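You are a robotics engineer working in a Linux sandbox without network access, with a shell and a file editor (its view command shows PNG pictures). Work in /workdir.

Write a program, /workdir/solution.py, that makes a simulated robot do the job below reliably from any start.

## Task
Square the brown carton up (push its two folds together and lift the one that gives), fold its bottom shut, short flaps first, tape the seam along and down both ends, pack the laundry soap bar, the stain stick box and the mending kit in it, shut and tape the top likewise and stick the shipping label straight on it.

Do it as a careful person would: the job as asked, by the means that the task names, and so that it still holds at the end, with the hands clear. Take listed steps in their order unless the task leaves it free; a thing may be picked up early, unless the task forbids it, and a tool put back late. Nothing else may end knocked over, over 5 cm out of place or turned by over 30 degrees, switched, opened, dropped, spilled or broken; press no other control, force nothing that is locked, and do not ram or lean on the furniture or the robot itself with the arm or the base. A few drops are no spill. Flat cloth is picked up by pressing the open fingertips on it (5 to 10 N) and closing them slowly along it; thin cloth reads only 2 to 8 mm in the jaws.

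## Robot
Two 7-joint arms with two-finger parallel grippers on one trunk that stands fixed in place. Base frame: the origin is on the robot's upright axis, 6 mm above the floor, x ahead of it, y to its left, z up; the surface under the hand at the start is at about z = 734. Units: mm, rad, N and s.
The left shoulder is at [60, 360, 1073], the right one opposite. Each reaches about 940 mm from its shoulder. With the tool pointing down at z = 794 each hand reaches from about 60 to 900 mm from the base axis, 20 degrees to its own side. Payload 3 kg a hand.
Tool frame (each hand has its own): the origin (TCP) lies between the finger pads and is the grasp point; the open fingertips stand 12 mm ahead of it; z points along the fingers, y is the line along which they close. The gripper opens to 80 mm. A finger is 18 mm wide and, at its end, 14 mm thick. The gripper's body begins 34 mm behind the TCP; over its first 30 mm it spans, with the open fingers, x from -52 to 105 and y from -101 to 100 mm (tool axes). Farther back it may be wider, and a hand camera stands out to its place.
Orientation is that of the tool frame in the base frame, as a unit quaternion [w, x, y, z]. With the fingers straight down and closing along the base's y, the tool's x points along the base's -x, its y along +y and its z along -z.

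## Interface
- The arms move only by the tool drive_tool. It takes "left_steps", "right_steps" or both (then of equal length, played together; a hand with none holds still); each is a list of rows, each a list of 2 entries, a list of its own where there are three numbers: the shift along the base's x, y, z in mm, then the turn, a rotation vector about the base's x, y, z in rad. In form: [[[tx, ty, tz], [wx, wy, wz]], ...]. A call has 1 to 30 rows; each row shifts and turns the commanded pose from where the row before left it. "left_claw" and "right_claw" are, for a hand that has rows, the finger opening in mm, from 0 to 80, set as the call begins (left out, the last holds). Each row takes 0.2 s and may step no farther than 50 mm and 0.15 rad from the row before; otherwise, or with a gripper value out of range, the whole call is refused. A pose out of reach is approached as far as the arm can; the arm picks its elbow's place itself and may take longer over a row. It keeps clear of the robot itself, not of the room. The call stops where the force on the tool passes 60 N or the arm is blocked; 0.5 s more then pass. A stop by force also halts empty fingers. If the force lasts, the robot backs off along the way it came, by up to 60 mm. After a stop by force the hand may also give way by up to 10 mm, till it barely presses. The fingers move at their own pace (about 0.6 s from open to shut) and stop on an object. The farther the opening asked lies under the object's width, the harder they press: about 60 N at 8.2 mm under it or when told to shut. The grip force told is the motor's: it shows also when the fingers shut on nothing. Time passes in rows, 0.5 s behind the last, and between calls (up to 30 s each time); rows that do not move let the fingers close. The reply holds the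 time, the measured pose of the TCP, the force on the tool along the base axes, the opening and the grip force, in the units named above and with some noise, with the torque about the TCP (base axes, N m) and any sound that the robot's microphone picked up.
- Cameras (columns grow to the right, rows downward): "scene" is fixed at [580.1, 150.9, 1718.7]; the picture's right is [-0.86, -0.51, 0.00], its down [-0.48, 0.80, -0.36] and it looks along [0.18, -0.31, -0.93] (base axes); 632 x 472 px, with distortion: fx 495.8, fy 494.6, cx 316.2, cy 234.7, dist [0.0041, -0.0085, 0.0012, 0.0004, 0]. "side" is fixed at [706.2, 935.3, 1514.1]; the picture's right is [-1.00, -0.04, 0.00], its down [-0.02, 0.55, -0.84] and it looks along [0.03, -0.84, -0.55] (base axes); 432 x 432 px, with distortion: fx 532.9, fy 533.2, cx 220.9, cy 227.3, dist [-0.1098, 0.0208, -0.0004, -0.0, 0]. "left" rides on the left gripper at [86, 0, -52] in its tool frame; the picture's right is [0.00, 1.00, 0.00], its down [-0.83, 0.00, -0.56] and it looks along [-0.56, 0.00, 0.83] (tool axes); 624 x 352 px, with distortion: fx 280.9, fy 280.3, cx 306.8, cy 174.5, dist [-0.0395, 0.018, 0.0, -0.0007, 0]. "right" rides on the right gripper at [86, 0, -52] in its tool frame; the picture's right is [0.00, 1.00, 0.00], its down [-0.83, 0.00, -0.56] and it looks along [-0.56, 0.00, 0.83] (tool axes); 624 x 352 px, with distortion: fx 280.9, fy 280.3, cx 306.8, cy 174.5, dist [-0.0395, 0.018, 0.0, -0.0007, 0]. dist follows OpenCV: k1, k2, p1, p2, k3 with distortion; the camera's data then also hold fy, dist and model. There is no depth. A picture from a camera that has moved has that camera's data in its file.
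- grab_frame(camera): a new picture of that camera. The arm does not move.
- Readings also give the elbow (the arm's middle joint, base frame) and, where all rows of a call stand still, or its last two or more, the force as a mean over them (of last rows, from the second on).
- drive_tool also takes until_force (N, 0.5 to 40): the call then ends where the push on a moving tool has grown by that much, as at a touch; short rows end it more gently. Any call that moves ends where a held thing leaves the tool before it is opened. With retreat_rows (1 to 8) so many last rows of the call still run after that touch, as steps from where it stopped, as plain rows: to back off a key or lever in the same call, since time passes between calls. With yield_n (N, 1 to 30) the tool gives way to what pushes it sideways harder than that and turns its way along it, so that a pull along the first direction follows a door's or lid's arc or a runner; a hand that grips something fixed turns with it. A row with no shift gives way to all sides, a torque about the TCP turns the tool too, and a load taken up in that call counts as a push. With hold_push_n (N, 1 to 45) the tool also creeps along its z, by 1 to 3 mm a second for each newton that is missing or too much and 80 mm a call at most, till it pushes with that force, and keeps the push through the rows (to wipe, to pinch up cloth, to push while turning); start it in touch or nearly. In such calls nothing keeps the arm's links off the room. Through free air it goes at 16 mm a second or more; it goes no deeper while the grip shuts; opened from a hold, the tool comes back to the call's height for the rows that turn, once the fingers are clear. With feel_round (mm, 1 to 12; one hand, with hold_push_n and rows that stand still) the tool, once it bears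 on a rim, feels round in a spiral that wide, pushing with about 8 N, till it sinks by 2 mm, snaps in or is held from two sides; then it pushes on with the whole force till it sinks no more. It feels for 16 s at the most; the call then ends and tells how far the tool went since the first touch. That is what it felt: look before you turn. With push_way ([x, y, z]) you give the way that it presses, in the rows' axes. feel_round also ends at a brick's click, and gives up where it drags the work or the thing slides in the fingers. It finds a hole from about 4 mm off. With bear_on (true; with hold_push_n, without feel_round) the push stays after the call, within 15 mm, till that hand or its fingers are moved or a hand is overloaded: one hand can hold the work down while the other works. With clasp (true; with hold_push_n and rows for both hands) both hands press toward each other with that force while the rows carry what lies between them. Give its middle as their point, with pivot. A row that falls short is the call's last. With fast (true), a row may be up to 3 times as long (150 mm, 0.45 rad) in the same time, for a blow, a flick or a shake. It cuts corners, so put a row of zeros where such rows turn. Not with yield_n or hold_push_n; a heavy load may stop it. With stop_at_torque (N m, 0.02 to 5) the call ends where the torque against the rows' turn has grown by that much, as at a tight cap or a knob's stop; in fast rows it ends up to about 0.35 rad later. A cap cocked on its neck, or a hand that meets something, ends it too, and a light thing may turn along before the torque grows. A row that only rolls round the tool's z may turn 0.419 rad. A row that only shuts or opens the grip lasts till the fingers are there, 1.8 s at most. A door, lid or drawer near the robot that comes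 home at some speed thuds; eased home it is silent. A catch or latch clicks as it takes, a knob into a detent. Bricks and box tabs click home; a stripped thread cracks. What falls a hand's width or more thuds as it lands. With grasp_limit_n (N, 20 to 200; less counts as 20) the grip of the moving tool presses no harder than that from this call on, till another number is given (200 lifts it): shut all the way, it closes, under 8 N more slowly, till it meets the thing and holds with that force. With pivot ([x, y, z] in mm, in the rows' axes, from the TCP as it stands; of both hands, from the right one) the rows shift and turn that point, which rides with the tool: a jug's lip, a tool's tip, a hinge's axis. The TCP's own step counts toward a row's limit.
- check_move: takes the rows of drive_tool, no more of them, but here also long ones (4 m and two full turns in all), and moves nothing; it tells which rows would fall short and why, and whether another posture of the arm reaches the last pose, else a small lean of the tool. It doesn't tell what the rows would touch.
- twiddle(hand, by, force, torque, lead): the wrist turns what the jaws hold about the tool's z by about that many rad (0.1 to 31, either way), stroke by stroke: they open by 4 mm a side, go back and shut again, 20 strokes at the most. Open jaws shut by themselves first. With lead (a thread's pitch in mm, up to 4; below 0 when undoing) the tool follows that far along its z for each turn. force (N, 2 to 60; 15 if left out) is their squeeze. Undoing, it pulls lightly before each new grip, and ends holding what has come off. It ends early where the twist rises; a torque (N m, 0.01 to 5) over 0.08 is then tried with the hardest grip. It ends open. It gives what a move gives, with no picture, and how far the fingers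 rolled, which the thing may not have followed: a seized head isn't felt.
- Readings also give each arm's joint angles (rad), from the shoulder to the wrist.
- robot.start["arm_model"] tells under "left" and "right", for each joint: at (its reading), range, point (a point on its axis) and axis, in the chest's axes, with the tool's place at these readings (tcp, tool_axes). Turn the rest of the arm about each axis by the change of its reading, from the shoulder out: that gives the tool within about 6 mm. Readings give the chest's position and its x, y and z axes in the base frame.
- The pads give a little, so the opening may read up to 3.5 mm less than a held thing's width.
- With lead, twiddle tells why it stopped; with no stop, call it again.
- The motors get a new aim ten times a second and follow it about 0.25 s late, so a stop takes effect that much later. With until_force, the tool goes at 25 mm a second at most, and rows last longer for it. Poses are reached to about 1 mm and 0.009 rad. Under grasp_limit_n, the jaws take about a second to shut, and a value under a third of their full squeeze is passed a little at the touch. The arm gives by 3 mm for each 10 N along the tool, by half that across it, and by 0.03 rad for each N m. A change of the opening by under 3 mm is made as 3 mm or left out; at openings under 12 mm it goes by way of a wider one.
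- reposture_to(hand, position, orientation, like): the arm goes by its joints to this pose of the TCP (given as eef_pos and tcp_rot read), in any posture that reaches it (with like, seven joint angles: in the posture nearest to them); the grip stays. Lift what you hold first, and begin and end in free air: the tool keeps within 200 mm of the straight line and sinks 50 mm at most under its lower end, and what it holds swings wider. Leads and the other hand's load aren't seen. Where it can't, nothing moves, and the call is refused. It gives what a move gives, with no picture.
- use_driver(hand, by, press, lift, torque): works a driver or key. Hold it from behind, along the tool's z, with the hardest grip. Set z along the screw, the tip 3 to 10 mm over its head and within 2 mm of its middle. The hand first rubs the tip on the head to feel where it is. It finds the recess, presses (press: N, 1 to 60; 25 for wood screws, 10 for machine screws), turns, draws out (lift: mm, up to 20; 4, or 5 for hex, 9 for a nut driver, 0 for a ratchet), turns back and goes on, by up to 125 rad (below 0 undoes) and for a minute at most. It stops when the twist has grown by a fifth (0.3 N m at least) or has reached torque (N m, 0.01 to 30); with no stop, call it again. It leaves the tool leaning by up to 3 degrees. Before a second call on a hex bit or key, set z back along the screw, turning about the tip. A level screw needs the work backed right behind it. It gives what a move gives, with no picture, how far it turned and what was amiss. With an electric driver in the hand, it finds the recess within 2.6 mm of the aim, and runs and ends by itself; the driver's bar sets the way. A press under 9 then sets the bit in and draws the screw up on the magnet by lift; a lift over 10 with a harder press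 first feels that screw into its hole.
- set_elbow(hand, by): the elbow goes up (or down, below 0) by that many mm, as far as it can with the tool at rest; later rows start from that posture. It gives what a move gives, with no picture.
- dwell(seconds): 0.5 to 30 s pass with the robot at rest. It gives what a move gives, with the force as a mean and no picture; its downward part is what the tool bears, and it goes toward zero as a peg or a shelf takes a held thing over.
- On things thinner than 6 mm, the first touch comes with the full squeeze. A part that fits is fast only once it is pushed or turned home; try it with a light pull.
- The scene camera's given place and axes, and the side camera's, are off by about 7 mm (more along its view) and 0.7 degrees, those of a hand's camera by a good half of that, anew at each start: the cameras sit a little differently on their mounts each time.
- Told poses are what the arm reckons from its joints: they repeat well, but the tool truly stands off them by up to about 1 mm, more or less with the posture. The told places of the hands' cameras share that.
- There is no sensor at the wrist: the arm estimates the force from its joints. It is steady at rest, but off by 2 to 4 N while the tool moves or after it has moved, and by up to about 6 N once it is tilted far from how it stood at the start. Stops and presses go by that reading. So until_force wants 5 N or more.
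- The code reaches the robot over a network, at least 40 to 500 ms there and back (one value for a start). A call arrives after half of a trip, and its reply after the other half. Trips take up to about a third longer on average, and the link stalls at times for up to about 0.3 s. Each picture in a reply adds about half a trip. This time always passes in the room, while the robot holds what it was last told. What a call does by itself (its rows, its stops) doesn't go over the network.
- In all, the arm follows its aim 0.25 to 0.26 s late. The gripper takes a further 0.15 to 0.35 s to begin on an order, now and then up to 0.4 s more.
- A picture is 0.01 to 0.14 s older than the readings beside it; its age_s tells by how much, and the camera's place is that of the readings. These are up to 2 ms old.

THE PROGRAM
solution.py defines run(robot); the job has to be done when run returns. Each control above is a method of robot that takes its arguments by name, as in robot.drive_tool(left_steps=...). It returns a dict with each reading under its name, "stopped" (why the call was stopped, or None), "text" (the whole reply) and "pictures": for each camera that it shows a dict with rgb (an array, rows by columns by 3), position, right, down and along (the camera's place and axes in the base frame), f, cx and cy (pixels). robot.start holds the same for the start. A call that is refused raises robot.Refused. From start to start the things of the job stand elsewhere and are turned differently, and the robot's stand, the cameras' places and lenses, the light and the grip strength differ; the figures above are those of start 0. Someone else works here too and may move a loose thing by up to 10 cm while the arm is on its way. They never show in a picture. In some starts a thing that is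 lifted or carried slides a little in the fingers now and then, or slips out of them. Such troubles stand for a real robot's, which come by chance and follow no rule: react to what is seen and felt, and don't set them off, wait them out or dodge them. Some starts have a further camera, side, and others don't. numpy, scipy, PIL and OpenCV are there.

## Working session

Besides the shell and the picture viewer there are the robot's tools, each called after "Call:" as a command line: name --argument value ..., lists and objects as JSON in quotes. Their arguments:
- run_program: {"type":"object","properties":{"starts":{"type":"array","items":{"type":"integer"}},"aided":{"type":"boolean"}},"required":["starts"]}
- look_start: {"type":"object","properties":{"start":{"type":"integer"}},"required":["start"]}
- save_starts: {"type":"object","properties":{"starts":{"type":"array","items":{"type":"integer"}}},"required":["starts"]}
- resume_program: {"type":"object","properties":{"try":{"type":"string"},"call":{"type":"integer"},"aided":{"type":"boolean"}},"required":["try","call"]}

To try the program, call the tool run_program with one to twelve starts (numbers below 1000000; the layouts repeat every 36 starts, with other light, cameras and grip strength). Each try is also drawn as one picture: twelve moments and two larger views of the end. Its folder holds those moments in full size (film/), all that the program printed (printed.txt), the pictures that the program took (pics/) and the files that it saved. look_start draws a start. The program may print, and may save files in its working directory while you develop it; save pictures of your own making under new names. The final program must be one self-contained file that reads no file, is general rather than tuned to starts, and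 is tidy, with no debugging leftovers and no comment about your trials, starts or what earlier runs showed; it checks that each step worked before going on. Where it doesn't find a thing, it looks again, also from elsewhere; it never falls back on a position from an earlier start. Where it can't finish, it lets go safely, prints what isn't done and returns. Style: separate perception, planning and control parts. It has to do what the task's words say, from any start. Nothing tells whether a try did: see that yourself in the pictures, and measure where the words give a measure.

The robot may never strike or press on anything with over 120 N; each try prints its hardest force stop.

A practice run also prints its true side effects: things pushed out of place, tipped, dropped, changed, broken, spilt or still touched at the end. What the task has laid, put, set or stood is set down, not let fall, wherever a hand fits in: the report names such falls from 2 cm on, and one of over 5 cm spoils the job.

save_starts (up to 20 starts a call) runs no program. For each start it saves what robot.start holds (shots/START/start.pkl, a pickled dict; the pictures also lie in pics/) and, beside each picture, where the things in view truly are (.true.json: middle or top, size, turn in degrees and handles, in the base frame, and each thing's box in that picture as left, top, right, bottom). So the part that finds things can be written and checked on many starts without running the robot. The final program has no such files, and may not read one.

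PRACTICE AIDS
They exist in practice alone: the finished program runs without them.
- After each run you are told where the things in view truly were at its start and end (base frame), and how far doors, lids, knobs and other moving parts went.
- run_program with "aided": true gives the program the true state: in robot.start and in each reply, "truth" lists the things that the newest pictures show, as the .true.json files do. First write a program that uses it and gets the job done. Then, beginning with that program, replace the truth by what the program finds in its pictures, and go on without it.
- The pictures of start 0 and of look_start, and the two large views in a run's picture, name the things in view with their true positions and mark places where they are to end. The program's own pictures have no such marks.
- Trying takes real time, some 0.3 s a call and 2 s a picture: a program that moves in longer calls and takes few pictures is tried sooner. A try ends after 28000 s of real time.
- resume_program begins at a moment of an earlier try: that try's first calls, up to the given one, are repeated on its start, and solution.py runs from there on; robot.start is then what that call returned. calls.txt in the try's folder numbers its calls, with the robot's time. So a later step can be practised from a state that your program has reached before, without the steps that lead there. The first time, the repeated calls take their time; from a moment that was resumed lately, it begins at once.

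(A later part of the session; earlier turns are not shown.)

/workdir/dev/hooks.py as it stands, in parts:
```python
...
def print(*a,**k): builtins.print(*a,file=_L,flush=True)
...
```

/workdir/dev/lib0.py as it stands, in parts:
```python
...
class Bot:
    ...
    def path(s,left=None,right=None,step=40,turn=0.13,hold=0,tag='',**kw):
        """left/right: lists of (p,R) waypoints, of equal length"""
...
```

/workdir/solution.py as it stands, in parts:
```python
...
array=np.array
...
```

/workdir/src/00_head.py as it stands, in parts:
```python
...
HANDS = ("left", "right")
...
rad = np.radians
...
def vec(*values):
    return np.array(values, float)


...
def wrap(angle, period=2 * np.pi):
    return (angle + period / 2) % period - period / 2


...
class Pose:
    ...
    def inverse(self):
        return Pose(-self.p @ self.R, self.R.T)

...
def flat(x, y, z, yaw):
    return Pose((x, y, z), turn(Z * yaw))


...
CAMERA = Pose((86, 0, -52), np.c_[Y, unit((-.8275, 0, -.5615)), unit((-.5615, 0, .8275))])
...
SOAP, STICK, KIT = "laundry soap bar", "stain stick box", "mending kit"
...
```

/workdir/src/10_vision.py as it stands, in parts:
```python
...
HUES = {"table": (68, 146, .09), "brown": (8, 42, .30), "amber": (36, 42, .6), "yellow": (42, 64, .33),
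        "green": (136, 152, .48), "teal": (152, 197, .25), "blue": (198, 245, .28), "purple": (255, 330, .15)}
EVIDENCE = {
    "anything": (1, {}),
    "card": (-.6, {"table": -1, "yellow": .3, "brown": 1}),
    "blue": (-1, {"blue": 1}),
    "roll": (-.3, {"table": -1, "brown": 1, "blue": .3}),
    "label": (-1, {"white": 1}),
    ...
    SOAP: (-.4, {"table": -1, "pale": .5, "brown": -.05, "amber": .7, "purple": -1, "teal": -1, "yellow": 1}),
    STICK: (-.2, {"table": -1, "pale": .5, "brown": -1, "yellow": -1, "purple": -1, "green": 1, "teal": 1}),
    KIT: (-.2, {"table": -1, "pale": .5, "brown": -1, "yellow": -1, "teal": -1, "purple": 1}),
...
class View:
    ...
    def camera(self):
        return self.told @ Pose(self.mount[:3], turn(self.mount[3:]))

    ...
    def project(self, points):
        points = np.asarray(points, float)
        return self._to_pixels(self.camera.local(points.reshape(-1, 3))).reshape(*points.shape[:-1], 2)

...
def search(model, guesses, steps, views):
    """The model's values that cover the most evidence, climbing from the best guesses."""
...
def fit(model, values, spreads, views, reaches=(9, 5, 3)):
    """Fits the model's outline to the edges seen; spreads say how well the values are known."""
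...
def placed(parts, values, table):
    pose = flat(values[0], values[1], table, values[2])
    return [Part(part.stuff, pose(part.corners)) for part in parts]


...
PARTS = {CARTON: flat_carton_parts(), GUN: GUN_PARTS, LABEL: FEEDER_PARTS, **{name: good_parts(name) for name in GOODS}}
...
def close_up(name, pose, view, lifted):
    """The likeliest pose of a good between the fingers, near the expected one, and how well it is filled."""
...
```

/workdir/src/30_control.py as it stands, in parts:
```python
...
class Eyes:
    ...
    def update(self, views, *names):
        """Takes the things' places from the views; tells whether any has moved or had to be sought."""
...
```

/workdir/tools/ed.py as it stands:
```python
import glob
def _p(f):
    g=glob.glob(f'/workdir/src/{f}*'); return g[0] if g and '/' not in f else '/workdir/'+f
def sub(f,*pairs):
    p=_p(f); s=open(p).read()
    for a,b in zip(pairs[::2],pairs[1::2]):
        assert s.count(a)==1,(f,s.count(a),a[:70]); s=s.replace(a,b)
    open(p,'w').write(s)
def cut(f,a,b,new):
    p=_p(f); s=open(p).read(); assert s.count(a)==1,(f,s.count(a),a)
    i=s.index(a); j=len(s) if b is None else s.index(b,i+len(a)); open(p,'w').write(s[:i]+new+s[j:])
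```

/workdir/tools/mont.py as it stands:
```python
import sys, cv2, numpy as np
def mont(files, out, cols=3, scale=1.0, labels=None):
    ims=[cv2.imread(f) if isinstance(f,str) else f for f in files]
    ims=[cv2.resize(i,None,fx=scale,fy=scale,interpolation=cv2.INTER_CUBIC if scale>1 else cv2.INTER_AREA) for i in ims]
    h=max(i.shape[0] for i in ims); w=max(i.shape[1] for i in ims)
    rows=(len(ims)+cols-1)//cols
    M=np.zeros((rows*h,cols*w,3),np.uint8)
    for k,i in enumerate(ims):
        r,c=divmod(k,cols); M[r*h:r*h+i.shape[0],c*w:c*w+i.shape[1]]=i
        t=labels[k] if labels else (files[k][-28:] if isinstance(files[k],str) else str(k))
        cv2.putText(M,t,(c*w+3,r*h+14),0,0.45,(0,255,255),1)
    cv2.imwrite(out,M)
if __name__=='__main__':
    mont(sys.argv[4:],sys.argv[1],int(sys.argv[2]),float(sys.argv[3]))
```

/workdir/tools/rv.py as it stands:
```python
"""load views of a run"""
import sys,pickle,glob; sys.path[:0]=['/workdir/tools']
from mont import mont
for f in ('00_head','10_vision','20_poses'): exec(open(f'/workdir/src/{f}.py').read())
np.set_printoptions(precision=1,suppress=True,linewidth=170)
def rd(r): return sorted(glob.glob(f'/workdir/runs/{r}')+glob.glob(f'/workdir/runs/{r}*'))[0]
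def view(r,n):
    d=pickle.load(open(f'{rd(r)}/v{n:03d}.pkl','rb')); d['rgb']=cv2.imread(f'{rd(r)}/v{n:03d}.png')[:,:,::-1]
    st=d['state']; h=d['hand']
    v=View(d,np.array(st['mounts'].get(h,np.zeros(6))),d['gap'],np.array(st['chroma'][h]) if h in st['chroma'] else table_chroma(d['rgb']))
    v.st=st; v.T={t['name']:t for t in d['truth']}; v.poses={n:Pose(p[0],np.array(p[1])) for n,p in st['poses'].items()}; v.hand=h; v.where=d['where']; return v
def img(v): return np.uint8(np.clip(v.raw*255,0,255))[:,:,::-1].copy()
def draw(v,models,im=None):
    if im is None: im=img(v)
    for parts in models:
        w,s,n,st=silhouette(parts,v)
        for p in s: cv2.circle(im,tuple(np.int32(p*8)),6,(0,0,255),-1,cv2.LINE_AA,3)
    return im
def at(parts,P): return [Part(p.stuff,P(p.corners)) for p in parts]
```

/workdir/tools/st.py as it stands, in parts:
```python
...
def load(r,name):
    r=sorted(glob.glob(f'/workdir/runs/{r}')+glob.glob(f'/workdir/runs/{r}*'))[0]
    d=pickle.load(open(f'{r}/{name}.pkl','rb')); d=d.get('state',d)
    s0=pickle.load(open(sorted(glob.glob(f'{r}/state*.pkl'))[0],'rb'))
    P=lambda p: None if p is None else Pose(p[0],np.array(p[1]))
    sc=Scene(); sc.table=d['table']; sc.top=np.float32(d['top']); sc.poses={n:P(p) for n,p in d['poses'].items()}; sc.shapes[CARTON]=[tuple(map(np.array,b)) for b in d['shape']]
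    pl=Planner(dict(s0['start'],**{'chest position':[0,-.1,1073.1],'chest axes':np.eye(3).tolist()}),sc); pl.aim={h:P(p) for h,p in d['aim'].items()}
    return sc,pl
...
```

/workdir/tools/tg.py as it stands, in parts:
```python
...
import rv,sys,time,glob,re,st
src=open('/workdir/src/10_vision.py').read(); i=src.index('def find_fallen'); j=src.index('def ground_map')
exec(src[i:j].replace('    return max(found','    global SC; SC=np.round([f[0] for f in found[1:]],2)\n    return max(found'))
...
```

View /tmp/m.png

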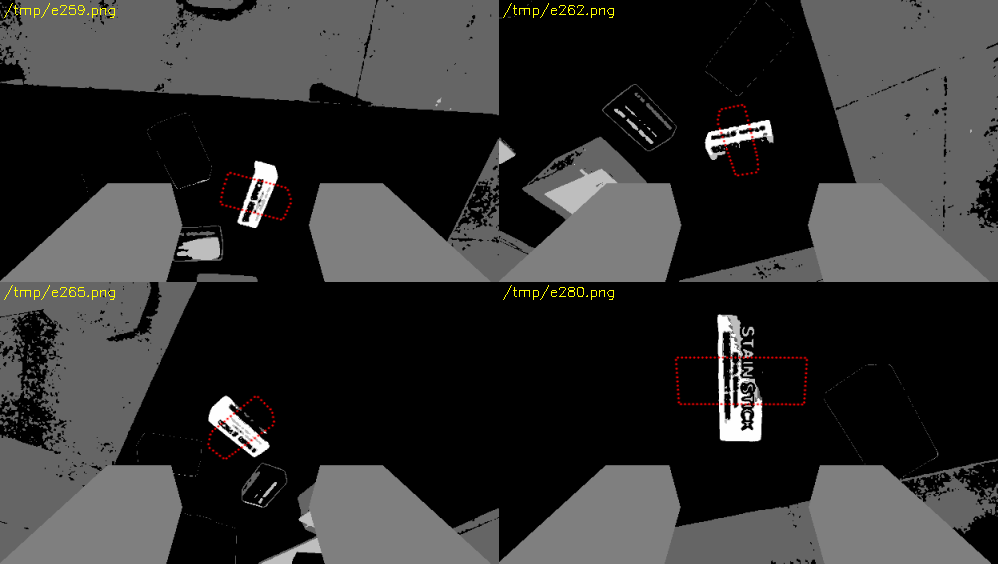

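```bash
cd /workdir && cat > tools/hs.py <<'EOF'
"""hue statistics of stick and table near it"""
from rv import *
import os,re
from multiprocessing import Pool
def one(r):
    out=[]
    for f in sorted(glob.glob(r+'/v*.pkl')):
        d=pickle.load(open(f,'rb')); T={t['name']:t for t in d['truth']}
        if d['hand'] not in HANDS or STICK not in T or 'state' not in d or d['hand'] not in d['state'].get('chroma',{}): continue
        if STICK not in d['state']['poses'] or T[STICK].get('tilt',0)>2 or abs(T[STICK]['centre'][2]-d['state']['table']-17)>5: continue
        v=view(os.path.basename(r),int(f[-7:-4].lstrip('v'))) if len(os.path.basename(f))==8 else None
        if v is None: continue
        t=T[STICK]; P=flat(*t['centre'][:2],v.st['table'],rad(t['yaw']))
        if v.at(v.seen,P(PARTS[STICK][0].corners)).min()<1: continue
        m=np.zeros(v.seen.shape,np.uint8); cv2.fillConvexPoly(m,cv2.convexHull(np.int32(v.project(P(PARTS[STICK][0].corners)))),1)
        h,s,val=cv2.split(cv2.cvtColor(v.rgb,cv2.COLOR_RGB2HSV)); g=(h>68)&(h<200)&(s>.09)&(val>.07)&v.seen
        ins=(cv2.erode(m,np.ones((7,7)))>0); ring=(cv2.dilate(m,np.ones((45,45)))>0)&(cv2.dilate(m,np.ones((13,13)))==0)&g
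        if g[ins].mean()<.7 or ring.sum()<300: continue
        rest=g&(cv2.dilate(m,np.ones((13,13)))==0)&(val>.55*np.median(val[g]))
        out.append([np.median(h[g]),*np.percentile(h[ring],[50,98]),np.percentile(h[rest],99),*np.percentile(h[ins&g],[5,25,50])])
    return r,np.array(out)
rs={}
for r in sorted(glob.glob('/workdir/runs/0[6-9]*')+glob.glob('/workdir/runs/1*')):
    if os.path.exists(r+'/v003.pkl'): rs[r.split('start')[1]]=r
with Pool(8) as p:
    for r,o in p.map(one,rs.values()):
        if len(o): print(r[-11:],len(o),'view',np.int32(np.percentile(o[:,0],[0,100])),'ring50',int(o[:,1].max()),'ring98',np.int32(np.percentile(o[:,2],[50,100])),'rest99',int(np.median(o[:,3])),'stick5/25/50',np.int32(np.median(o[:,4:],0)),'min25',int(o[:,5].min()))
EOF
nproc; ./py tools/hs.py
```

```text
2
/069_start0 10 view [82 98] ring50 97 ring98 [ 94 110] rest99 99 stick5/25/50 [123 140 150] min25 94
/072_start3 7 view [79 90] ring50 95 ring98 [106 135] rest99 105 stick5/25/50 [139 158 173] min25 157
/063_start4 1 view [85 85] ring50 93 ring98 [112 112] rest99 103 stick5/25/50 [107 158 165] min25 158
/060_start5 8 view [84 97] ring50 96 ring98 [120 153] rest99 112 stick5/25/50 [161 169 171] min25 168
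/060_start6 4 view [88 89] ring50 91 ring98 [96 97] rest99 96 stick5/25/50 [ 94 146 160] min25 126
/069_start7 4 view [83 88] ring50 83 ring98 [85 86] rest99 99 stick5/25/50 [129 150 160] min25 146
/063_start8 2 view [83 96] ring50 90 ring98 [132 145] rest99 115 stick5/25/50 [138 150 153] min25 148
/063_start9 5 view [85 88] ring50 87 ring98 [89 91] rest99 95 stick5/25/50 [119 165 167] min25 148
069_start10 7 view [80 90] ring50 89 ring98 [101 109] rest99 109 stick5/25/50 [158 170 176] min25 159
063_start11 5 view [84 89] ring50 89 ring98 [86 96] rest99 104 stick5/25/50 [151 158 163] min25 156
069_start12 1 view [82 82] ring50 82 ring98 [90 90] rest99 94 stick5/25/50 [157 168 174] min25 168
069_start13 1 view [87 87] ring50 90 ring98 [94 94] rest99 97 stick5/25/50 [146 159 166] min25 159
072_start14 2 view [81 88] ring50 85 ring98 [107 108] rest99 110 stick5/25/50 [148 165 174] min25 163
072_start15 8 view [85 90] ring50 83 ring98 [ 90 106] rest99 103 stick5/25/50 [140 153 157] min25 150
/072_start1 10 view [80 89] ring50 89 ring98 [85 97] rest99 102 stick5/25/50 [147 169 183] min25 164
072_start17 3 view [88 90] ring50 87 ring98 [113 117] rest99 114 stick5/25/50 [ 90 134 147] min25 131
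072_start18 6 view [84 90] ring50 77 ring98 [84 85] rest99 109 stick5/25/50 [137 156 166] min25 140
072_start19 5 view [82 90] ring50 94 ring98 [100 103] rest99 99 stick5/25/50 [145 164 166] min25 156
072_start20 3 view [78 89] ring50 87 ring98 [94 95] rest99 110 stick5/25/50 [136 155 173] min25 153
072_start21 6 view [84 89] ring50 87 ring98 [93 95] rest99 126 stick5/25/50 [ 98 134 151] min25 119
072_start25 11 view [87 90] ring50 88 ring98 [ 84 101] rest99 107 stick5/25/50 [141 150 155] min25 148
087_start22 74 view [82 92] ring50 92 ring98 [ 93 116] rest99 98 stick5/25/50 [148 159 162] min25 138
087_start24 10 view [78 89] ring50 90 ring98 [ 99 114] rest99 104 stick5/25/50 [132 149 167] min25 132
087_start27 18 view [82 89] ring50 91 ring98 [93 97] rest99 99 stick5/25/50 [150 166 172] min25 145
087_start28 5 view [82 90] ring50 93 ring98 [104 104] rest99 100 stick5/25/50 [167 174 177] min25 163
087_start29 12 view [81 89] ring50 89 ring98 [81 96] rest99 97 stick5/25/50 [136 149 153] min25 137
087_start30 3 view [79 90] ring50 91 ring98 [101 101] rest99 118 stick5/25/50 [136 151 157] min25 135
087_start31 15 view [90 92] ring50 93 ring98 [103 114] rest99 99 stick5/25/50 [178 185 186] min25 183
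087_start32 7 view [82 92] ring50 92 ring98 [ 97 104] rest99 100 stick5/25/50 [151 163 169] min25 156
087_start33 208 view [83 87] ring50 89 ring98 [94 99] rest99 93 stick5/25/50 [116 139 148] min25 125
087_start34 5 view [79 89] ring50 84 ring98 [ 84 110] rest99 114 stick5/25/50 [125 146 167] min25 140
087_start35 4 view [82 88] ring50 86 ring98 [88 98] rest99 122 stick5/25/50 [125 139 148] min25 133
```

```bash
cd /workdir && cat > tools/gr.py <<'EOF'
"""goods tracking regression over saved views: gr.py NAME 'variant code' ..."""
from rv import *
import rv,os,re,sys
from multiprocessing import Pool
name={'stick':STICK,'soap':SOAP,'kit':KIT}[sys.argv[1]]; H0=dict(HUES); import copy; E0=copy.deepcopy(EVIDENCE)
def one(r):
    out=[]
    for f in sorted(glob.glob(r+'/v???.pkl')):
        d=pickle.load(open(f,'rb')); T={t['name']:t for t in d['truth']}
        if d['hand'] not in HANDS or name not in T or 'state' not in d or d['hand'] not in d['state'].get('chroma',{}): continue
        if name not in d['state']['poses'] or T[name].get('tilt',0)>2 or abs(T[name]['centre'][2]-d['state']['table']-17)>6: continue
        if not re.search('pack_good|lies_betw',d['where']) or len(out)>=8: continue
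        t=T[name]; P=flat(*t['centre'][:2],d['state']['table'],rad(t['yaw'])); row=[]
        for code in sys.argv[2:]:
            HUES.clear(); HUES.update(H0); EVIDENCE.update(copy.deepcopy(E0)); exec(code,vars(rv))
            v=view(os.path.basename(r),int(f[-7:-4]))
            if 'lies' in d['where']:
                if np.linalg.norm((v.camera@CAMERA.inverse()).p-P.p)>40: break
                s,fl=close_up(name,P,v,False); row.append((1,fl,np.linalg.norm(s.p-P.p),abs(np.degrees(wrap(s.yaw-P.yaw,np.pi))))); continue
            if v.at(v.seen,P(PARTS[name][0].corners)).min()<1: break
            fo=fit(lambda values: placed(PARTS[name], values, P.p[2]), (*P.p[:2]+1.5, P.yaw+.02), vec(3, 3, .05), [v])
            row.append((0,fo.support,np.linalg.norm(fo.values[:2]-P.p[:2]),abs(np.degrees(fo.values[2]-P.yaw))))
        else: out.append((f[14:-4],row))
    return out
rs={}
for r in sorted(glob.glob('/workdir/runs/0[6-9]*')+glob.glob('/workdir/runs/1*')):
    if os.path.exists(r+'/v003.pkl') and os.path.exists(r+'/state7.pkl'): rs[r.split('start')[1]]=r
with Pool(2) as p: o=sum(p.map(one,rs.values()),[])
A=np.array([x[1] for x in o]); N=np.array([x[0] for x in o])
for kind in (0,1):
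    m=A[:,0,0]==kind
    for k,code in enumerate(sys.argv[2:]):
        a=A[m,k]; print(['track','close'][kind],m.sum(),code[:50],'| support',np.round(np.percentile(a[:,1],[0,5,25,50]),2).tolist(),'pos',np.round(np.percentile(a[:,2],[50,90,100]),1).tolist(),'yaw',np.round(np.percentile(a[:,3],[50,90,100]),1).tolist(),N[m][np.argsort(a[:,1])[:2]])
EOF
time ./py tools/gr.py stick 'pass' 'HUES["teal"]=(130,197,.2)' 'HUES["teal"]=(122,197,.15)' 'HUES["teal"]=(138,197,.25); HUES["green"]=(120,197,.14); EVIDENCE[STICK][1]["green"]=.5'
```

```text
track 35 pass | support [0.41, 0.49, 0.58, 0.69] pos [1.1, 2.3, 3.0] yaw [0.5, 1.1, 3.1] ['087_start24/v224' '087_start24/v279']
track 35 HUES["teal"]=(130,197,.2) | support [0.62, 0.68, 0.72, 0.9] pos [1.1, 2.1, 2.9] yaw [0.2, 0.7, 1.3] ['087_start33/v411' '087_start24/v224']
track 35 HUES["teal"]=(122,197,.15) | support [0.7, 0.73, 0.79, 0.92] pos [1.1, 2.0, 2.9] yaw [0.2, 0.6, 1.2] ['087_start24/v279' '087_start24/v182']
track 35 HUES["teal"]=(138,197,.25); HUES["green"]=(120,197 | support [0.71, 0.74, 0.79, 0.93] pos [1.1, 2.0, 2.8] yaw [0.3, 0.5, 1.1] ['087_start24/v279' '087_start24/v182']
close 24 pass | support [0.26, 0.52, 0.81, 0.87] pos [1.5, 2.2, 24.5] yaw [1.1, 2.3, 4.6] ['087_start24/v265' '087_start24/v294']
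close 24 HUES["teal"]=(130,197,.2) | support [0.74, 0.75, 0.82, 0.89] pos [1.4, 3.1, 10.5] yaw [0.9, 2.3, 2.3] ['072_start1/v317' '072_start20/v292']
close 24 HUES["teal"]=(122,197,.15) | support [0.74, 0.75, 0.84, 0.9] pos [1.3, 4.5, 10.0] yaw [0.6, 2.3, 2.3] ['072_start1/v317' '072_start20/v292']
close 24 HUES["teal"]=(138,197,.25); HUES["green"]=(120,197 | support [0.73, 0.75, 0.83, 0.89] pos [1.3, 4.1, 10.0] yaw [1.1, 2.3, 2.3] ['072_start1/v317' '072_start20/v292']
real	0m4.553s
user	0m7.071s
sys	0m0.589s
```

```bash
cd /workdir && cat > /tmp/e.py <<'EOF'
from ed import *
sub('10_vision','"green": (136, 152, .48), "teal": (152, 197, .25)','"mint": (120, 197, .14), "teal": (138, 197, .25)','"green": 1, "teal": 1','"mint": .5, "teal": 1')
EOF
./py /tmp/e.py; grep -n '"green"' src/*.py; for g in stick soap kit; do ./py tools/gr.py $g pass; done; ./py tools/sv.py 087 072 069 2>&1 | tail -32 | cut -c1-170
```

```text
track 35 pass | support [0.71, 0.74, 0.79, 0.93] pos [1.1, 2.0, 2.8] yaw [0.3, 0.5, 1.1] ['087_start24/v279' '087_start24/v182']
close 24 pass | support [0.73, 0.75, 0.83, 0.89] pos [1.3, 4.1, 10.0] yaw [1.1, 2.3, 2.3] ['072_start1/v317' '072_start20/v292']
track 42 pass | support [0.74, 0.8, 0.95, 0.98] pos [1.3, 2.3, 3.5] yaw [0.2, 0.6, 0.7] ['087_start30/v297' '087_start30/v301']
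close 7 pass | support [0.52, 0.59, 0.78, 0.8] pos [3.2, 4.1, 4.2] yaw [0.6, 1.1, 1.1] ['087_start24/v357' '087_start30/v305']
track 39 pass | support [0.67, 0.68, 0.82, 0.87] pos [1.2, 2.3, 2.7] yaw [0.4, 0.9, 1.5] ['087_start30/v301' '063_start4/v320']
close 21 pass | support [0.52, 0.54, 0.78, 0.9] pos [1.6, 3.9, 5.2] yaw [0.6, 2.3, 2.9] ['063_start8/v366' '087_start30/v364']
087_start22 cart -0,0,1 stai -1,-1,-0 laun 0,-1,0 mend -1,-1,0 tape (746,-549,-3) ship -2,-1,1 inst (894,-100,11) edge 394
087_start24 cart 0,1,-0 stai 0,-0,-0 laun 1,-0,-0 mend -0,0,0 tape -3,1,-0 ship 0,-0,0 inst (931,-276,-16) edge 444
087_start26 cart -0,-3,0 stai 1,-2,-0 laun 2,-1,-1 mend 1,-2,-1 tape -3,-1,-0 ship 4,-2,-0 inst (1001,-126,-12) edge 476
087_start27 cart 1,1,-0 stai -1,-0,-1 laun 1,0,-0 mend 0,1,0 tape -0,0,0 ship 1,1,-0 inst (1021,-209,-6) edge 498
087_start28 cart -0,1,0 stai -0,0,-0 laun 0,-0,0 mend -1,-0,0 tape -0,0,1 ship -0,-0,0 inst (964,-168,1) edge 416
087_start29 cart -0,-0,-0 stai -1,-1,-1 laun 0,1,-0 mend -0,1,-0 tape -1,-1,-0 ship 0,1,-1 inst (961,-272,-8) edge 454
087_start30 cart -2,2,1 stai -2,-1,0 laun -3,0,-1 mend -2,0,0 tape -4,2,-0 ship 8,2,-1 inst (1009,-266,-4) edge 539
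087_start31 cart -1,-1,0 stai -2,-1,1 laun -1,-0,0 mend -2,-0,0 tape -3,-1,-1 ship -2,1,0 inst (833,-342,-24) edge 392
087_start32 cart 0,-1,0 stai -1,-2,-0 laun 1,-1,-0 mend -1,-0,0 tape -1,-0,-0 ship -1,-0,1 inst (995,-180,-6) edge 484
087_start33 cart -1,1,1 stai -2,-0,1 laun -0,0,0 mend -3,2,1 tape -3,1,-0 ship -3,2,1 inst (912,-236,-15) edge 458
087_start34 cart 0,-1,-1 stai 2,0,0 laun 1,1,-0 mend 1,0,-1 tape (823,-480,7) ship 1,-0,-0 inst (953,-124,17) edge 461
087_start35 cart -0,0,0 stai -0,-0,-0 laun 0,-0,-0 mend -1,-1,-0 tape -2,-1,-0 ship 0,-1,0 inst (957,-176,6) edge 461
072_start1 cart 1,0,-0 stai 2,1,-1 laun 2,1,0 mend 2,0,-1 tape -2,2,0 ship 2,-1,-1 inst (887,-20,-5) edge 396
069_start14 cart -1,-1,1 stai -1,-0,-1 laun -0,-0,0 mend -0,-0,-0 tape -1,-1,0 ship -1,0,0 inst (960,-240,6) edge 442
069_start15 cart -0,-1,-0 stai -1,0,1 laun 0,0,0 mend -1,0,-0 tape -3,-2,-0 ship 9,-2,-0 inst (979,-308,-16) edge 517
072_start16 cart -0,-0,0 stai 2,-1,-0 laun 2,-1,-0 mend 1,-1,-0 tape -3,-2,-1 ship 4,-2,-1 inst (1046,-156,5) edge 549
072_start17 cart -0,-1,-0 stai -2,0,1 laun -1,0,-0 mend -1,2,-1 tape -2,-0,0 ship 8,3,-1 inst (979,-260,0) edge 457
072_start18 cart -1,0,0 stai -1,-0,0 laun 0,0,0 mend -1,0,0 tape -4,0,0 ship -2,0,0 inst (963,-240,1) edge 482
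072_start19 cart -1,0,0 stai -1,0,0 laun 0,2,0 mend -1,1,1 tape -2,0,-0 ship -1,3,-0 inst (968,-216,-6) edge 494
072_start20 cart -0,1,0 stai -0,-1,-1 laun 0,-1,0 mend -0,1,2 tape -2,-0,-0 ship -2,-1,-0 inst (876,-209,-6) edge 399
072_start21 cart -1,1,1 stai -2,1,0 laun -2,0,1 mend -2,2,-1 tape -2,1,-0 ship -2,1,1 inst (850,-320,-19) edge 391
072_start23 cart 0,1,0 stai 0,1,0 laun 0,1,0 mend -0,2,0 tape (871,-400,-10) ship 11,2,1 inst (1049,20,2) edge 573
072_start25 cart -0,-2,0 stai 1,-2,0 laun 1,-0,-0 mend 2,-2,1 tape -5,-4,-1 ship 1,-3,-1 inst (929,-32,6) edge 447
069_start3 cart 0,0,0 stai -0,-2,-1 laun -0,-1,-0 mend 0,-1,0 tape (896,-539,39) ship 9,2,-1 inst (1067,-156,8) edge 573
069_start0 cart -1,-1,0 stai -2,0,1 laun -1,0,1 mend -2,1,0 tape -1,1,0 ship 9,-1,1 inst (1014,-264,-15) edge 535
069_start10 cart 1,1,0 stai 2,-1,-1 laun 1,-2,-1 mend 2,-1,-0 tape -2,0,-0 ship 2,-2,-0 inst (985,-216,2) edge 464
069_start12 cart -0,0,0 stai -1,1,0 laun 1,1,0 mend -1,1,0 tape -1,1,1 ship 0,2,1 inst (972,-212,-7) edge 456
069_start13 cart -0,0,0 stai -0,-0,1 laun -0,1,0 mend -1,-0,1 tape -3,0,0 ship -1,-0,0 inst (950,-292,-5) edge 480
069_start7 cart -1,1,-0 stai -1,1,-1 laun -1,-0,0 mend -1,1,-0 tape -2,1,0 ship -0,0,0 inst (850,-392,7) edge 398
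```

```bash
cd /workdir && ./py -c "
from ed import *
sub('40_job','except (Failure, robot.Refused) as trouble:','except Exception as trouble:')" && ./build
```

```text
(no output)
```

Call:
run_program --starts '[37,39,43,51,52,53,54,55,57,59,61,26]' --aided true

```text
start 37: the program ran to its end; ended at 1051 s after 446 calls; force stops 0; side effects: none; picture: runs/093_start37/film.png
truly, at the start (base frame, mm): brown carton middle [583.0, 7.0, 751.0], turned -93.0 degrees; laundry soap bar middle [420.0, 140.0, 766.0], turned -88.0 degrees; brown carton inside top [539.0, 9.0, 838.0], turned -93.0 degrees; stain stick box middle [449.0, 238.0, 767.0], turned 16.0 degrees; mending kit middle [571.0, 213.0, 763.0], turned -86.0 degrees; shipping label middle [675.0, 252.0, 824.0], turned -109.0 degrees; brown carton back top flap middle [668.0, -167.0, 761.0], turned to 0.0 degrees (shut 90.0, open 0.0); brown carton back wall middle [575.0, -163.0, 761.0], turned to 178.0 degrees (shut 90.0, open 0.0); brown carton right top flap middle [663.0, -202.0, 754.0], turned to -0.0 degrees (shut 90.0, open 0.0); brown carton right wall middle [573.0, -198.0, 754.0], turned to 2.0 degrees (shut 90.0, open 0.0); brown carton front top flap middle [677.0, 2.0, 751.0], turned to 0.0 degrees (shut 90.0, open 0.0); brown carton back bottom flap middle [481.0, -158.0, 761.0], turned to 0.0 degrees (shut 90.0, open 0.0); brown carton right bottom flap middle [483.0, -193.0, 754.0], turned to -0.0 degrees (shut 90.0, open 0.0); brown carton left top flap middle [675.0, 38.0, 758.0], turned to 0.0 degrees (shut 90.0, open 0.0); brown carton left wall middle [585.0, 42.0, 758.0], turned to 2.0 degrees (shut 90.0, open 0.0); blue tape gun middle [648.0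, -374.0, 778.0], turned 9.0 degrees
truly, at the end (base frame, mm): brown carton middle [706.0, -166.0, 886.0], turned -2.0 degrees; laundry soap bar middle [420.0, 140.0, 766.0], turned -88.0 degrees; brown carton inside top [709.0, -79.0, 930.0], turned -2.0 degrees; stain stick box middle [449.0, 238.0, 767.0], turned 16.0 degrees; mending kit middle [580.0, 301.0, 763.0], turned -89.0 degrees; shipping label middle [675.0, 252.0, 824.0], turned -109.0 degrees; brown carton right bottom flap middle [791.0, -80.0, 931.0], turned to 91.5 degrees (shut 90.0, open 0.0); brown carton back bottom flap middle [716.0, -36.0, 936.0], turned to 90.3 degrees (shut 90.0, open 0.0); brown carton right wall middle [834.0, -83.0, 886.0], turned to 87.9 degrees (shut 90.0, open 0.0); brown carton front bottom flap middle [708.0, -123.0, 936.0], turned to 90.3 degrees (shut 90.0, open 0.0); brown carton back wall middle [718.0, 8.0, 886.0], turned to 92.1 degrees (shut 90.0, open 0.0); brown carton left bottom flap middle [633.0, -78.0, 932.0], turned to 90.1 degrees (shut 90.0, open 0.0); brown carton right top flap middle [834.0, -83.0, 796.0], turned to 0.0 degrees (shut 90.0, open 0.0); leaflet middle [977.0, -23.0, 882.0], turned -94.0 degrees; brown carton left wall middle [590.0, -75.0, 886.0], turned to 87.9 degrees (shut 90.0, open 0.0); brown carton front top flap middle [706.0, -165.0, 792.0], turned to 1.0 degrees (shut 90.0, open 0.0)
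truly, parts that move: brown carton back top flap turns from 90 (shut) to 0 (open) degrees: 0 at the start, -2.2 to 1.6 on the way, -0.5 at the end; brown carton back wall turns from 90 (shut) to 0 (open) degrees: 178 at the start, 45 to 178 on the way, 92.1 at the end; brown carton right top flap turns from 90 (shut) to 0 (open) degrees: -0 at the start, -0 to -0 on the way, 0 at the end; brown carton right wall turns from 90 (shut) to 0 (open) degrees: 2 at the start, 2 to 135 on the way, 87.9 at the end; brown carton front top flap turns from 90 (shut) to 0 (open) degrees: 0 at the start, 0 to 3.4 on the way, 1 at the end; brown carton back bottom flap turns from 90 (shut) to 0 (open) degrees: 0 at the start, 0 to 90.4 on the way, 90.3 at the end; brown carton right bottom flap turns from 90 (shut) to 0 (open) degrees: -0 at the start, -0 to 152.9 on the way, 91.5 at the end; brown carton left top flap turns from 90 (shut) to 0 (open) degrees: 0 at the start, 0 to 0 on the way, -0 at the end
FAILED step 5 call 446: Failure the tape does not cover the seam and both ends sim 1050s real 1127s

start 39: the program ran to its end; ended at 1505 s after 702 calls; force stops 0; side effects: none; picture: runs/093_start39/film.png
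truly, at the start (base frame, mm): brown carton middle [733.0, -156.0, 733.0], turned -93.0 degrees; laundry soap bar middle [771.0, 35.0, 748.0], turned -1.0 degrees; brown carton inside top [688.0, -153.0, 820.0], turned -93.0 degrees; stain stick box middle [643.0, 35.0, 749.0], turned 3.0 degrees; mending kit middle [716.0, 131.0, 745.0], turned -55.0 degrees; shipping label middle [920.0, 140.0, 806.0], turned -70.0 degrees; brown carton back bottom flap middle [630.0, -320.0, 743.0], turned to 0.0 degrees (shut 90.0, open 0.0); brown carton right bottom flap middle [632.0, -356.0, 736.0], turned to -0.0 degrees (shut 90.0, open 0.0); brown carton back wall middle [724.0, -325.0, 743.0], turned to 178.0 degrees (shut 90.0, open 0.0); brown carton right wall middle [722.0, -361.0, 736.0], turned to 2.0 degrees (shut 90.0, open 0.0); brown carton front bottom flap middle [639.0, -151.0, 733.0], turned to 0.0 degrees (shut 90.0, open 0.0); brown carton left bottom flap middle [645.0, -116.0, 740.0], turned to 0.0 degrees (shut 90.0, open 0.0); brown carton back top flap middle [818.0, -330.0, 743.0], turned to 0.0 degrees (shut 90.0, open 0.0); brown carton left wall middle [735.0, -121.0, 740.0], turned to 2.0 degrees (shut 90.0, open 0.0); brown carton right top flap middle [812.0, -365.0, 736.0], turned to -0.0 degrees (shut 90.0, open 0.0); brown carton front top flap middle [827.0, -161.0, 733.0], turned to 0.0 degrees (shut 90.0, open 0.0)
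truly, at the end (base frame, mm): brown carton middle [699.0, -244.0, 783.0], turned 170.0 degrees; laundry soap bar middle [685.0, -177.0, 754.0], turned 79.0 degrees; brown carton inside top [715.0, -159.0, 739.0], turned 170.0 degrees; mending kit middle [699.0, -198.0, 786.0], turned 81.0 degrees; shipping label middle [718.0, -115.0, 836.0], turned -99.0 degrees
truly, parts that move: brown carton back bottom flap turns from 90 (shut) to 0 (open) degrees: 0 at the start, 0 to 90.3 on the way, 90 at the end; brown carton right bottom flap turns from 90 (shut) to 0 (open) degrees: -0 at the start, -0 to 150.7 on the way, 89.7 at the end; brown carton back wall turns from 90 (shut) to 0 (open) degrees: 178 at the start, 45 to 178 on the way, 92.2 at the end; brown carton right wall turns from 90 (shut) to 0 (open) degrees: 2 at the start, 2 to 135 on the way, 87.8 at the end; brown carton front bottom flap turns from 90 (shut) to 0 (open) degrees: 0 at the start, 0 to 90.3 on the way, 90 at the end; brown carton left bottom flap turns from 90 (shut) to 0 (open) degrees: 0 at the start, 0 to 152.4 on the way, 89.7 at the end; brown carton back top flap turns from 90 (shut) to 0 (open) degrees: 0 at the start, 0 to 90.3 on the way, 90.2 at the end; brown carton left wall turns from 90 (shut) to 0 (open) degrees: 2 at the start, 2 to 135 on the way, 87.8 at the end
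ALL DONE sim 1505s real 1423s

start 43: the program ran to its end; ended at 12 s after 12 calls; force stops 0; side effects: none; picture: runs/093_start43/film.png
truly, at the start (base frame, mm): brown carton middle [540.0, -235.0, 735.0], turned -87.0 degrees; laundry soap bar middle [470.0, -1.0, 751.0], turned 158.0 degrees; brown carton inside top [495.0, -238.0, 822.0], turned -87.0 degrees; stain stick box middle [527.0, 78.0, 752.0], turned 177.0 degrees; mending kit middle [616.0, -24.0, 748.0], turned -24.0 degrees; shipping label middle [791.0, -1.0, 809.0], turned -83.0 degrees; brown carton back bottom flap middle [454.0, -410.0, 745.0], turned to 0.0 degrees (shut 90.0, open 0.0); brown carton right bottom flap middle [460.0, -445.0, 738.0], turned to -0.0 degrees (shut 90.0, open 0.0); brown carton front bottom flap middle [446.0, -240.0, 735.0], turned to 0.0 degrees (shut 90.0, open 0.0); brown carton back wall middle [548.0, -405.0, 745.0], turned to 178.0 degrees (shut 90.0, open 0.0); brown carton left bottom flap middle [448.0, -205.0, 742.0], turned to 0.0 degrees (shut 90.0, open 0.0); brown carton right wall middle [550.0, -440.0, 738.0], turned to 2.0 degrees (shut 90.0, open 0.0); brown carton left wall middle [538.0, -200.0, 742.0], turned to 2.0 degrees (shut 90.0, open 0.0); brown carton back top flap middle [642.0, -400.0, 745.0], turned to 0.0 degrees (shut 90.0, open 0.0); brown carton front top flap middle [634.0, -231.0, 735.0], turned to 0.0 degrees (shut 90.0, open 0.0); brown carton left top flap middle [628.0, -196.0, 742.0], turned to 0.0 degrees (shut 90.0, open 0.0)
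truly, at the end (base frame, mm): brown carton middle [540.0, -235.0, 735.0], turned -87.0 degrees; laundry soap bar middle [470.0, -1.0, 751.0], turned 158.0 degrees; brown carton inside top [495.0, -238.0, 822.0], turned -87.0 degrees; stain stick box middle [527.0, 78.0, 752.0], turned 177.0 degrees; mending kit middle [616.0, -24.0, 748.0], turned -24.0 degrees; shipping label middle [791.0, -1.0, 809.0], turned -83.0 degrees; blue tape gun middle [607.0, -587.0, 763.0], turned 6.0 degrees; brown carton left top flap middle [628.0, -196.0, 742.0], turned to 0.0 degrees (shut 90.0, open 0.0); brown carton back top flap middle [642.0, -400.0, 745.0], turned to 0.0 degrees (shut 90.0, open 0.0); brown carton right wall middle [550.0, -440.0, 738.0], turned to 2.0 degrees (shut 90.0, open 0.0); brown carton back wall middle [548.0, -405.0, 745.0], turned to 178.0 degrees (shut 90.0, open 0.0); brown carton left wall middle [538.0, -200.0, 742.0], turned to 2.0 degrees (shut 90.0, open 0.0); brown carton front top flap middle [634.0, -231.0, 735.0], turned to 0.0 degrees (shut 90.0, open 0.0); label feeder middle [817.0, 2.0, 771.0], turned -83.0 degrees; brown carton right bottom flap middle [460.0, -445.0, 738.0], turned to -0.0 degrees (shut 90.0, open 0.0); brown carton back bottom flap middle [454.0, -410.0, 745.0], turned to 0.0 degrees (shut 90.0, open 0.0)
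truly, parts that move: brown carton back bottom flap turns from 90 (shut) to 0 (open) degrees: 0 at the start, 0 to 0 on the way, 0 at the end; brown carton right bottom flap turns from 90 (shut) to 0 (open) degrees: -0 at the start, -0 to -0 on the way, -0 at the end; brown carton front bottom flap turns from 90 (shut) to 0 (open) degrees: 0 at the start, 0 to 0 on the way, 0 at the end; brown carton back wall turns from 90 (shut) to 0 (open) degrees: 178 at the start, 178 to 178 on the way, 178 at the end; brown carton left bottom flap turns from 90 (shut) to 0 (open) degrees: 0 at the start, 0 to 0 on the way, 0 at the end; brown carton right wall turns from 90 (shut) to 0 (open) degrees: 2 at the start, 2 to 2 on the way, 2 at the end; brown carton left wall turns from 90 (shut) to 0 (open) degrees: 2 at the start, 2 to 2 on the way, 2 at the end; brown carton back top flap turns from 90 (shut) to 0 (open) degrees: 0 at the start, 0 to 0 on the way, 0 at the end
FAILED step 0 call 12: Failure no bare spot of the table is in reach sim 12s real 31s

start 51: the program ran to its end; ended at 1294 s after 545 calls; force stops 0; side effects: none; picture: runs/093_start51/film.png
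truly, at the start (base frame, mm): brown carton middle [635.0, -206.0, 744.0], turned -88.0 degrees; laundry soap bar middle [648.0, -24.0, 759.0], turned -178.0 degrees; brown carton inside top [590.0, -208.0, 831.0], turned -88.0 degrees; stain stick box middle [609.0, 71.0, 760.0], turned -8.0 degrees; mending kit middle [758.0, 3.0, 756.0], turned -88.0 degrees; shipping label middle [888.0, 22.0, 818.0], turned -99.0 degrees; label feeder middle [914.0, 18.0, 780.0], turned -99.0 degrees; brown carton back bottom flap middle [547.0, -380.0, 754.0], turned to 0.0 degrees (shut 90.0, open 0.0); brown carton front bottom flap middle [541.0, -210.0, 744.0], turned to 0.0 degrees (shut 90.0, open 0.0); brown carton left bottom flap middle [544.0, -175.0, 751.0], turned to 0.0 degrees (shut 90.0, open 0.0); brown carton back wall middle [641.0, -376.0, 754.0], turned to 178.0 degrees (shut 90.0, open 0.0); brown carton left wall middle [634.0, -171.0, 751.0], turned to 2.0 degrees (shut 90.0, open 0.0); brown carton left top flap middle [723.0, -168.0, 751.0], turned to 0.0 degrees (shut 90.0, open 0.0); brown carton back top flap middle [735.0, -373.0, 754.0], turned to 0.0 degrees (shut 90.0, open 0.0); brown carton front top flap middle [729.0, -203.0, 744.0], turned to 0.0 degrees (shut 90.0, open 0.0)
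truly, at the end (base frame, mm): brown carton middle [689.0, -215.0, 795.0], turned 165.0 degrees; laundry soap bar middle [685.0, -141.0, 765.0], turned -104.0 degrees; brown carton inside top [712.0, -132.0, 750.0], turned 165.0 degrees; stain stick box middle [726.0, -170.0, 766.0], turned 76.0 degrees; mending kit middle [694.0, -167.0, 797.0], turned 77.0 degrees; shipping label middle [720.0, -86.0, 847.0], turned -105.0 degrees
truly, parts that move: brown carton back bottom flap turns from 90 (shut) to 0 (open) degrees: 0 at the start, 0 to 90.3 on the way, 90 at the end; brown carton front bottom flap turns from 90 (shut) to 0 (open) degrees: 0 at the start, -0.1 to 90.3 on the way, 90 at the end; brown carton left bottom flap turns from 90 (shut) to 0 (open) degrees: 0 at the start, 0 to 150.3 on the way, 89.7 at the end; brown carton back wall turns from 90 (shut) to 0 (open) degrees: 178 at the start, 45 to 178 on the way, 92.1 at the end; brown carton left wall turns from 90 (shut) to 0 (open) degrees: 2 at the start, 2 to 135 on the way, 87.9 at the end; brown carton left top flap turns from 90 (shut) to 0 (open) degrees: 0 at the start, 0 to 150.3 on the way, 90.1 at the end; brown carton back top flap turns from 90 (shut) to 0 (open) degrees: 0 at the start, -0.2 to 90.3 on the way, 90.2 at the end; brown carton front top flap turns from 90 (shut) to 0 (open) degrees: 0 at the start, -1.8 to 90.3 on the way, 90.2 at the end
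ALL DONE sim 1294s real 1286s

start 52: the program ran to its end; ended at 199 s after 105 calls; force stops 0; side effects: none; picture: runs/093_start52/film.png
truly, at the start (base frame, mm): brown carton middle [714.0, -145.0, 741.0], turned -78.0 degrees; laundry soap bar middle [643.0, 61.0, 756.0], turned 47.0 degrees; brown carton inside top [671.0, -154.0, 828.0], turned -78.0 degrees; stain stick box middle [641.0, 171.0, 757.0], turned 6.0 degrees; mending kit middle [746.0, 176.0, 753.0], turned -84.0 degrees; shipping label middle [852.0, 166.0, 815.0], turned -84.0 degrees; brown carton back bottom flap middle [659.0, -331.0, 751.0], turned to 0.0 degrees (shut 90.0, open 0.0); brown carton front bottom flap middle [623.0, -165.0, 741.0], turned to 0.0 degrees (shut 90.0, open 0.0); brown carton back wall middle [750.0, -311.0, 751.0], turned to 178.0 degrees (shut 90.0, open 0.0); brown carton left bottom flap middle [619.0, -129.0, 748.0], turned to 0.0 degrees (shut 90.0, open 0.0); brown carton right bottom flap middle [670.0, -364.0, 744.0], turned to -0.0 degrees (shut 90.0, open 0.0); brown carton left wall middle [707.0, -110.0, 748.0], turned to 2.0 degrees (shut 90.0, open 0.0); brown carton back top flap middle [842.0, -291.0, 751.0], turned to 0.0 degrees (shut 90.0, open 0.0); label feeder middle [878.0, 169.0, 777.0], turned -84.0 degrees; brown carton front top flap middle [806.0, -125.0, 741.0], turned to 0.0 degrees (shut 90.0, open 0.0); brown carton left top flap middle [795.0, -91.0, 748.0], turned to 0.0 degrees (shut 90.0, open 0.0)
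truly, at the end (base frame, mm): brown carton middle [635.0, -139.0, 741.0], turned -75.0 degrees; laundry soap bar middle [665.0, 82.0, 756.0], turned 47.0 degrees; brown carton inside top [591.0, -150.0, 828.0], turned -75.0 degrees; stain stick box middle [641.0, 171.0, 757.0], turned 6.0 degrees; mending kit middle [746.0, 176.0, 753.0], turned -84.0 degrees; shipping label middle [852.0, 166.0, 815.0], turned -84.0 degrees; brown carton right bottom flap middle [599.0, -360.0, 744.0], turned to -0.0 degrees (shut 90.0, open 0.0); brown carton back bottom flap middle [587.0, -327.0, 751.0], turned to 0.0 degrees (shut 90.0, open 0.0); brown carton back wall middle [678.0, -304.0, 751.0], turned to 178.0 degrees (shut 90.0, open 0.0); brown carton back top flap middle [768.0, -280.0, 751.0], turned to 0.0 degrees (shut 90.0, open 0.0); blue tape gun middle [814.0, -532.0, 768.0], turned 16.0 degrees; brown carton front bottom flap middle [544.0, -163.0, 741.0], turned to 0.0 degrees (shut 90.0, open 0.0); brown carton left bottom flap middle [539.0, -128.0, 748.0], turned to 0.0 degrees (shut 90.0, open 0.0); brown carton left wall middle [626.0, -105.0, 748.0], turned to 2.0 degrees (shut 90.0, open 0.0); brown carton front top flap middle [725.0, -115.0, 741.0], turned to 0.0 degrees (shut 90.0, open 0.0); brown carton left top flap middle [713.0, -82.0, 748.0], turned to 0.0 degrees (shut 90.0, open 0.0)
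truly, parts that move: brown carton back bottom flap turns from 90 (shut) to 0 (open) degrees: 0 at the start, 0 to 0 on the way, 0 at the end; brown carton front bottom flap turns from 90 (shut) to 0 (open) degrees: 0 at the start, 0 to 0 on the way, 0 at the end; brown carton back wall turns from 90 (shut) to 0 (open) degrees: 178 at the start, 178 to 178 on the way, 178 at the end; brown carton left bottom flap turns from 90 (shut) to 0 (open) degrees: 0 at the start, 0 to 0 on the way, 0 at the end; brown carton right bottom flap turns from 90 (shut) to 0 (open) degrees: -0 at the start, -0 to -0 on the way, -0 at the end; brown carton left wall turns from 90 (shut) to 0 (open) degrees: 2 at the start, 2 to 2 on the way, 2 at the end; brown carton back top flap turns from 90 (shut) to 0 (open) degrees: 0 at the start, 0 to 0 on the way, 0 at the end; brown carton front top flap turns from 90 (shut) to 0 (open) degrees: 0 at the start, 0 to 0 on the way, 0 at the end
FAILED step 1 call 105: Failure no room could be made beside the carton's folds sim 199s real 189s

start 53: the program ran to its end; ended at 415 s after 148 calls; force stops 0; side effects: none; picture: runs/093_start53/film.png
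truly, at the start (base frame, mm): brown carton middle [715.0, -206.0, 750.0], turned -91.0 degrees; laundry soap bar middle [643.0, -35.0, 765.0], turned -176.0 degrees; brown carton inside top [671.0, -205.0, 837.0], turned -91.0 degrees; stain stick box middle [560.0, 68.0, 766.0], turned -13.0 degrees; mending kit middle [737.0, 10.0, 762.0], turned -88.0 degrees; shipping label middle [851.0, 14.0, 823.0], turned -72.0 degrees; brown carton back bottom flap middle [618.0, -374.0, 760.0], turned to 0.0 degrees (shut 90.0, open 0.0); brown carton front bottom flap middle [622.0, -204.0, 750.0], turned to 0.0 degrees (shut 90.0, open 0.0); brown carton left bottom flap middle [626.0, -169.0, 757.0], turned to 0.0 degrees (shut 90.0, open 0.0); brown carton right bottom flap middle [621.0, -409.0, 753.0], turned to -0.0 degrees (shut 90.0, open 0.0); brown carton back wall middle [711.0, -376.0, 760.0], turned to 178.0 degrees (shut 90.0, open 0.0); brown carton left wall middle [716.0, -171.0, 757.0], turned to 2.0 degrees (shut 90.0, open 0.0); brown carton right wall middle [711.0, -411.0, 753.0], turned to 2.0 degrees (shut 90.0, open 0.0); label feeder middle [876.0, 22.0, 786.0], turned -72.0 degrees; brown carton back top flap middle [805.0, -378.0, 760.0], turned to 0.0 degrees (shut 90.0, open 0.0); brown carton front top flap middle [809.0, -208.0, 750.0], turned to 0.0 degrees (shut 90.0, open 0.0)
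truly, at the end (base frame, mm): brown carton middle [672.0, -262.0, 885.0], turned -5.0 degrees; laundry soap bar middle [643.0, -35.0, 765.0], turned -176.0 degrees; brown carton inside top [679.0, -176.0, 929.0], turned -5.0 degrees; stain stick box middle [560.0, 68.0, 766.0], turned -13.0 degrees; mending kit middle [737.0, 10.0, 762.0], turned -88.0 degrees; shipping label middle [851.0, 14.0, 823.0], turned -72.0 degrees; brown carton front bottom flap middle [674.0, -228.0, 961.0], turned to 53.4 degrees (shut 90.0, open 0.0); brown carton right bottom flap middle [761.0, -181.0, 930.0], turned to 92.1 degrees (shut 90.0, open 0.0); brown carton back bottom flap middle [689.0, -124.0, 961.0], turned to 53.4 degrees (shut 90.0, open 0.0); brown carton right wall middle [803.0, -186.0, 885.0], turned to 87.7 degrees (shut 90.0, open 0.0); brown carton left bottom flap middle [603.0, -171.0, 931.0], turned to 91.1 degrees (shut 90.0, open 0.0); brown carton back wall middle [692.0, -90.0, 885.0], turned to 92.3 degrees (shut 90.0, open 0.0); brown carton right top flap middle [803.0, -186.0, 795.0], turned to 0.0 degrees (shut 90.0, open 0.0); blue tape gun middle [921.0, -252.0, 797.0], turned -135.0 degrees; brown carton left wall middle [560.0, -166.0, 885.0], turned to 87.7 degrees (shut 90.0, open 0.0); brown carton front top flap middle [672.0, -261.0, 791.0], turned to 1.4 degrees (shut 90.0, open 0.0)
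truly, parts that move: brown carton back bottom flap turns from 90 (shut) to 0 (open) degrees: 0 at the start, -0.5 to 90.3 on the way, 53.4 at the end; brown carton front bottom flap turns from 90 (shut) to 0 (open) degrees: 0 at the start, -1.3 to 90.3 on the way, 53.4 at the end; brown carton left bottom flap turns from 90 (shut) to 0 (open) degrees: 0 at the start, 0 to 151.8 on the way, 91.1 at the end; brown carton right bottom flap turns from 90 (shut) to 0 (open) degrees: -0 at the start, -0 to 153.4 on the way, 92.1 at the end; brown carton back wall turns from 90 (shut) to 0 (open) degrees: 178 at the start, 45 to 178 on the way, 92.3 at the end; brown carton left wall turns from 90 (shut) to 0 (open) degrees: 2 at the start, 2 to 135 on the way, 87.7 at the end; brown carton right wall turns from 90 (shut) to 0 (open) degrees: 2 at the start, 2 to 135 on the way, 87.7 at the end; brown carton back top flap turns from 90 (shut) to 0 (open) degrees: 0 at the start, 0 to 2.4 on the way, 1.5 at the end
FAILED step 5 call 148: Missing the tape gun was not found sim 414s real 403s

start 54: the program ran to its end; ended at 1322 s after 530 calls; force stops 0; side effects: none; picture: runs/093_start54/film.png
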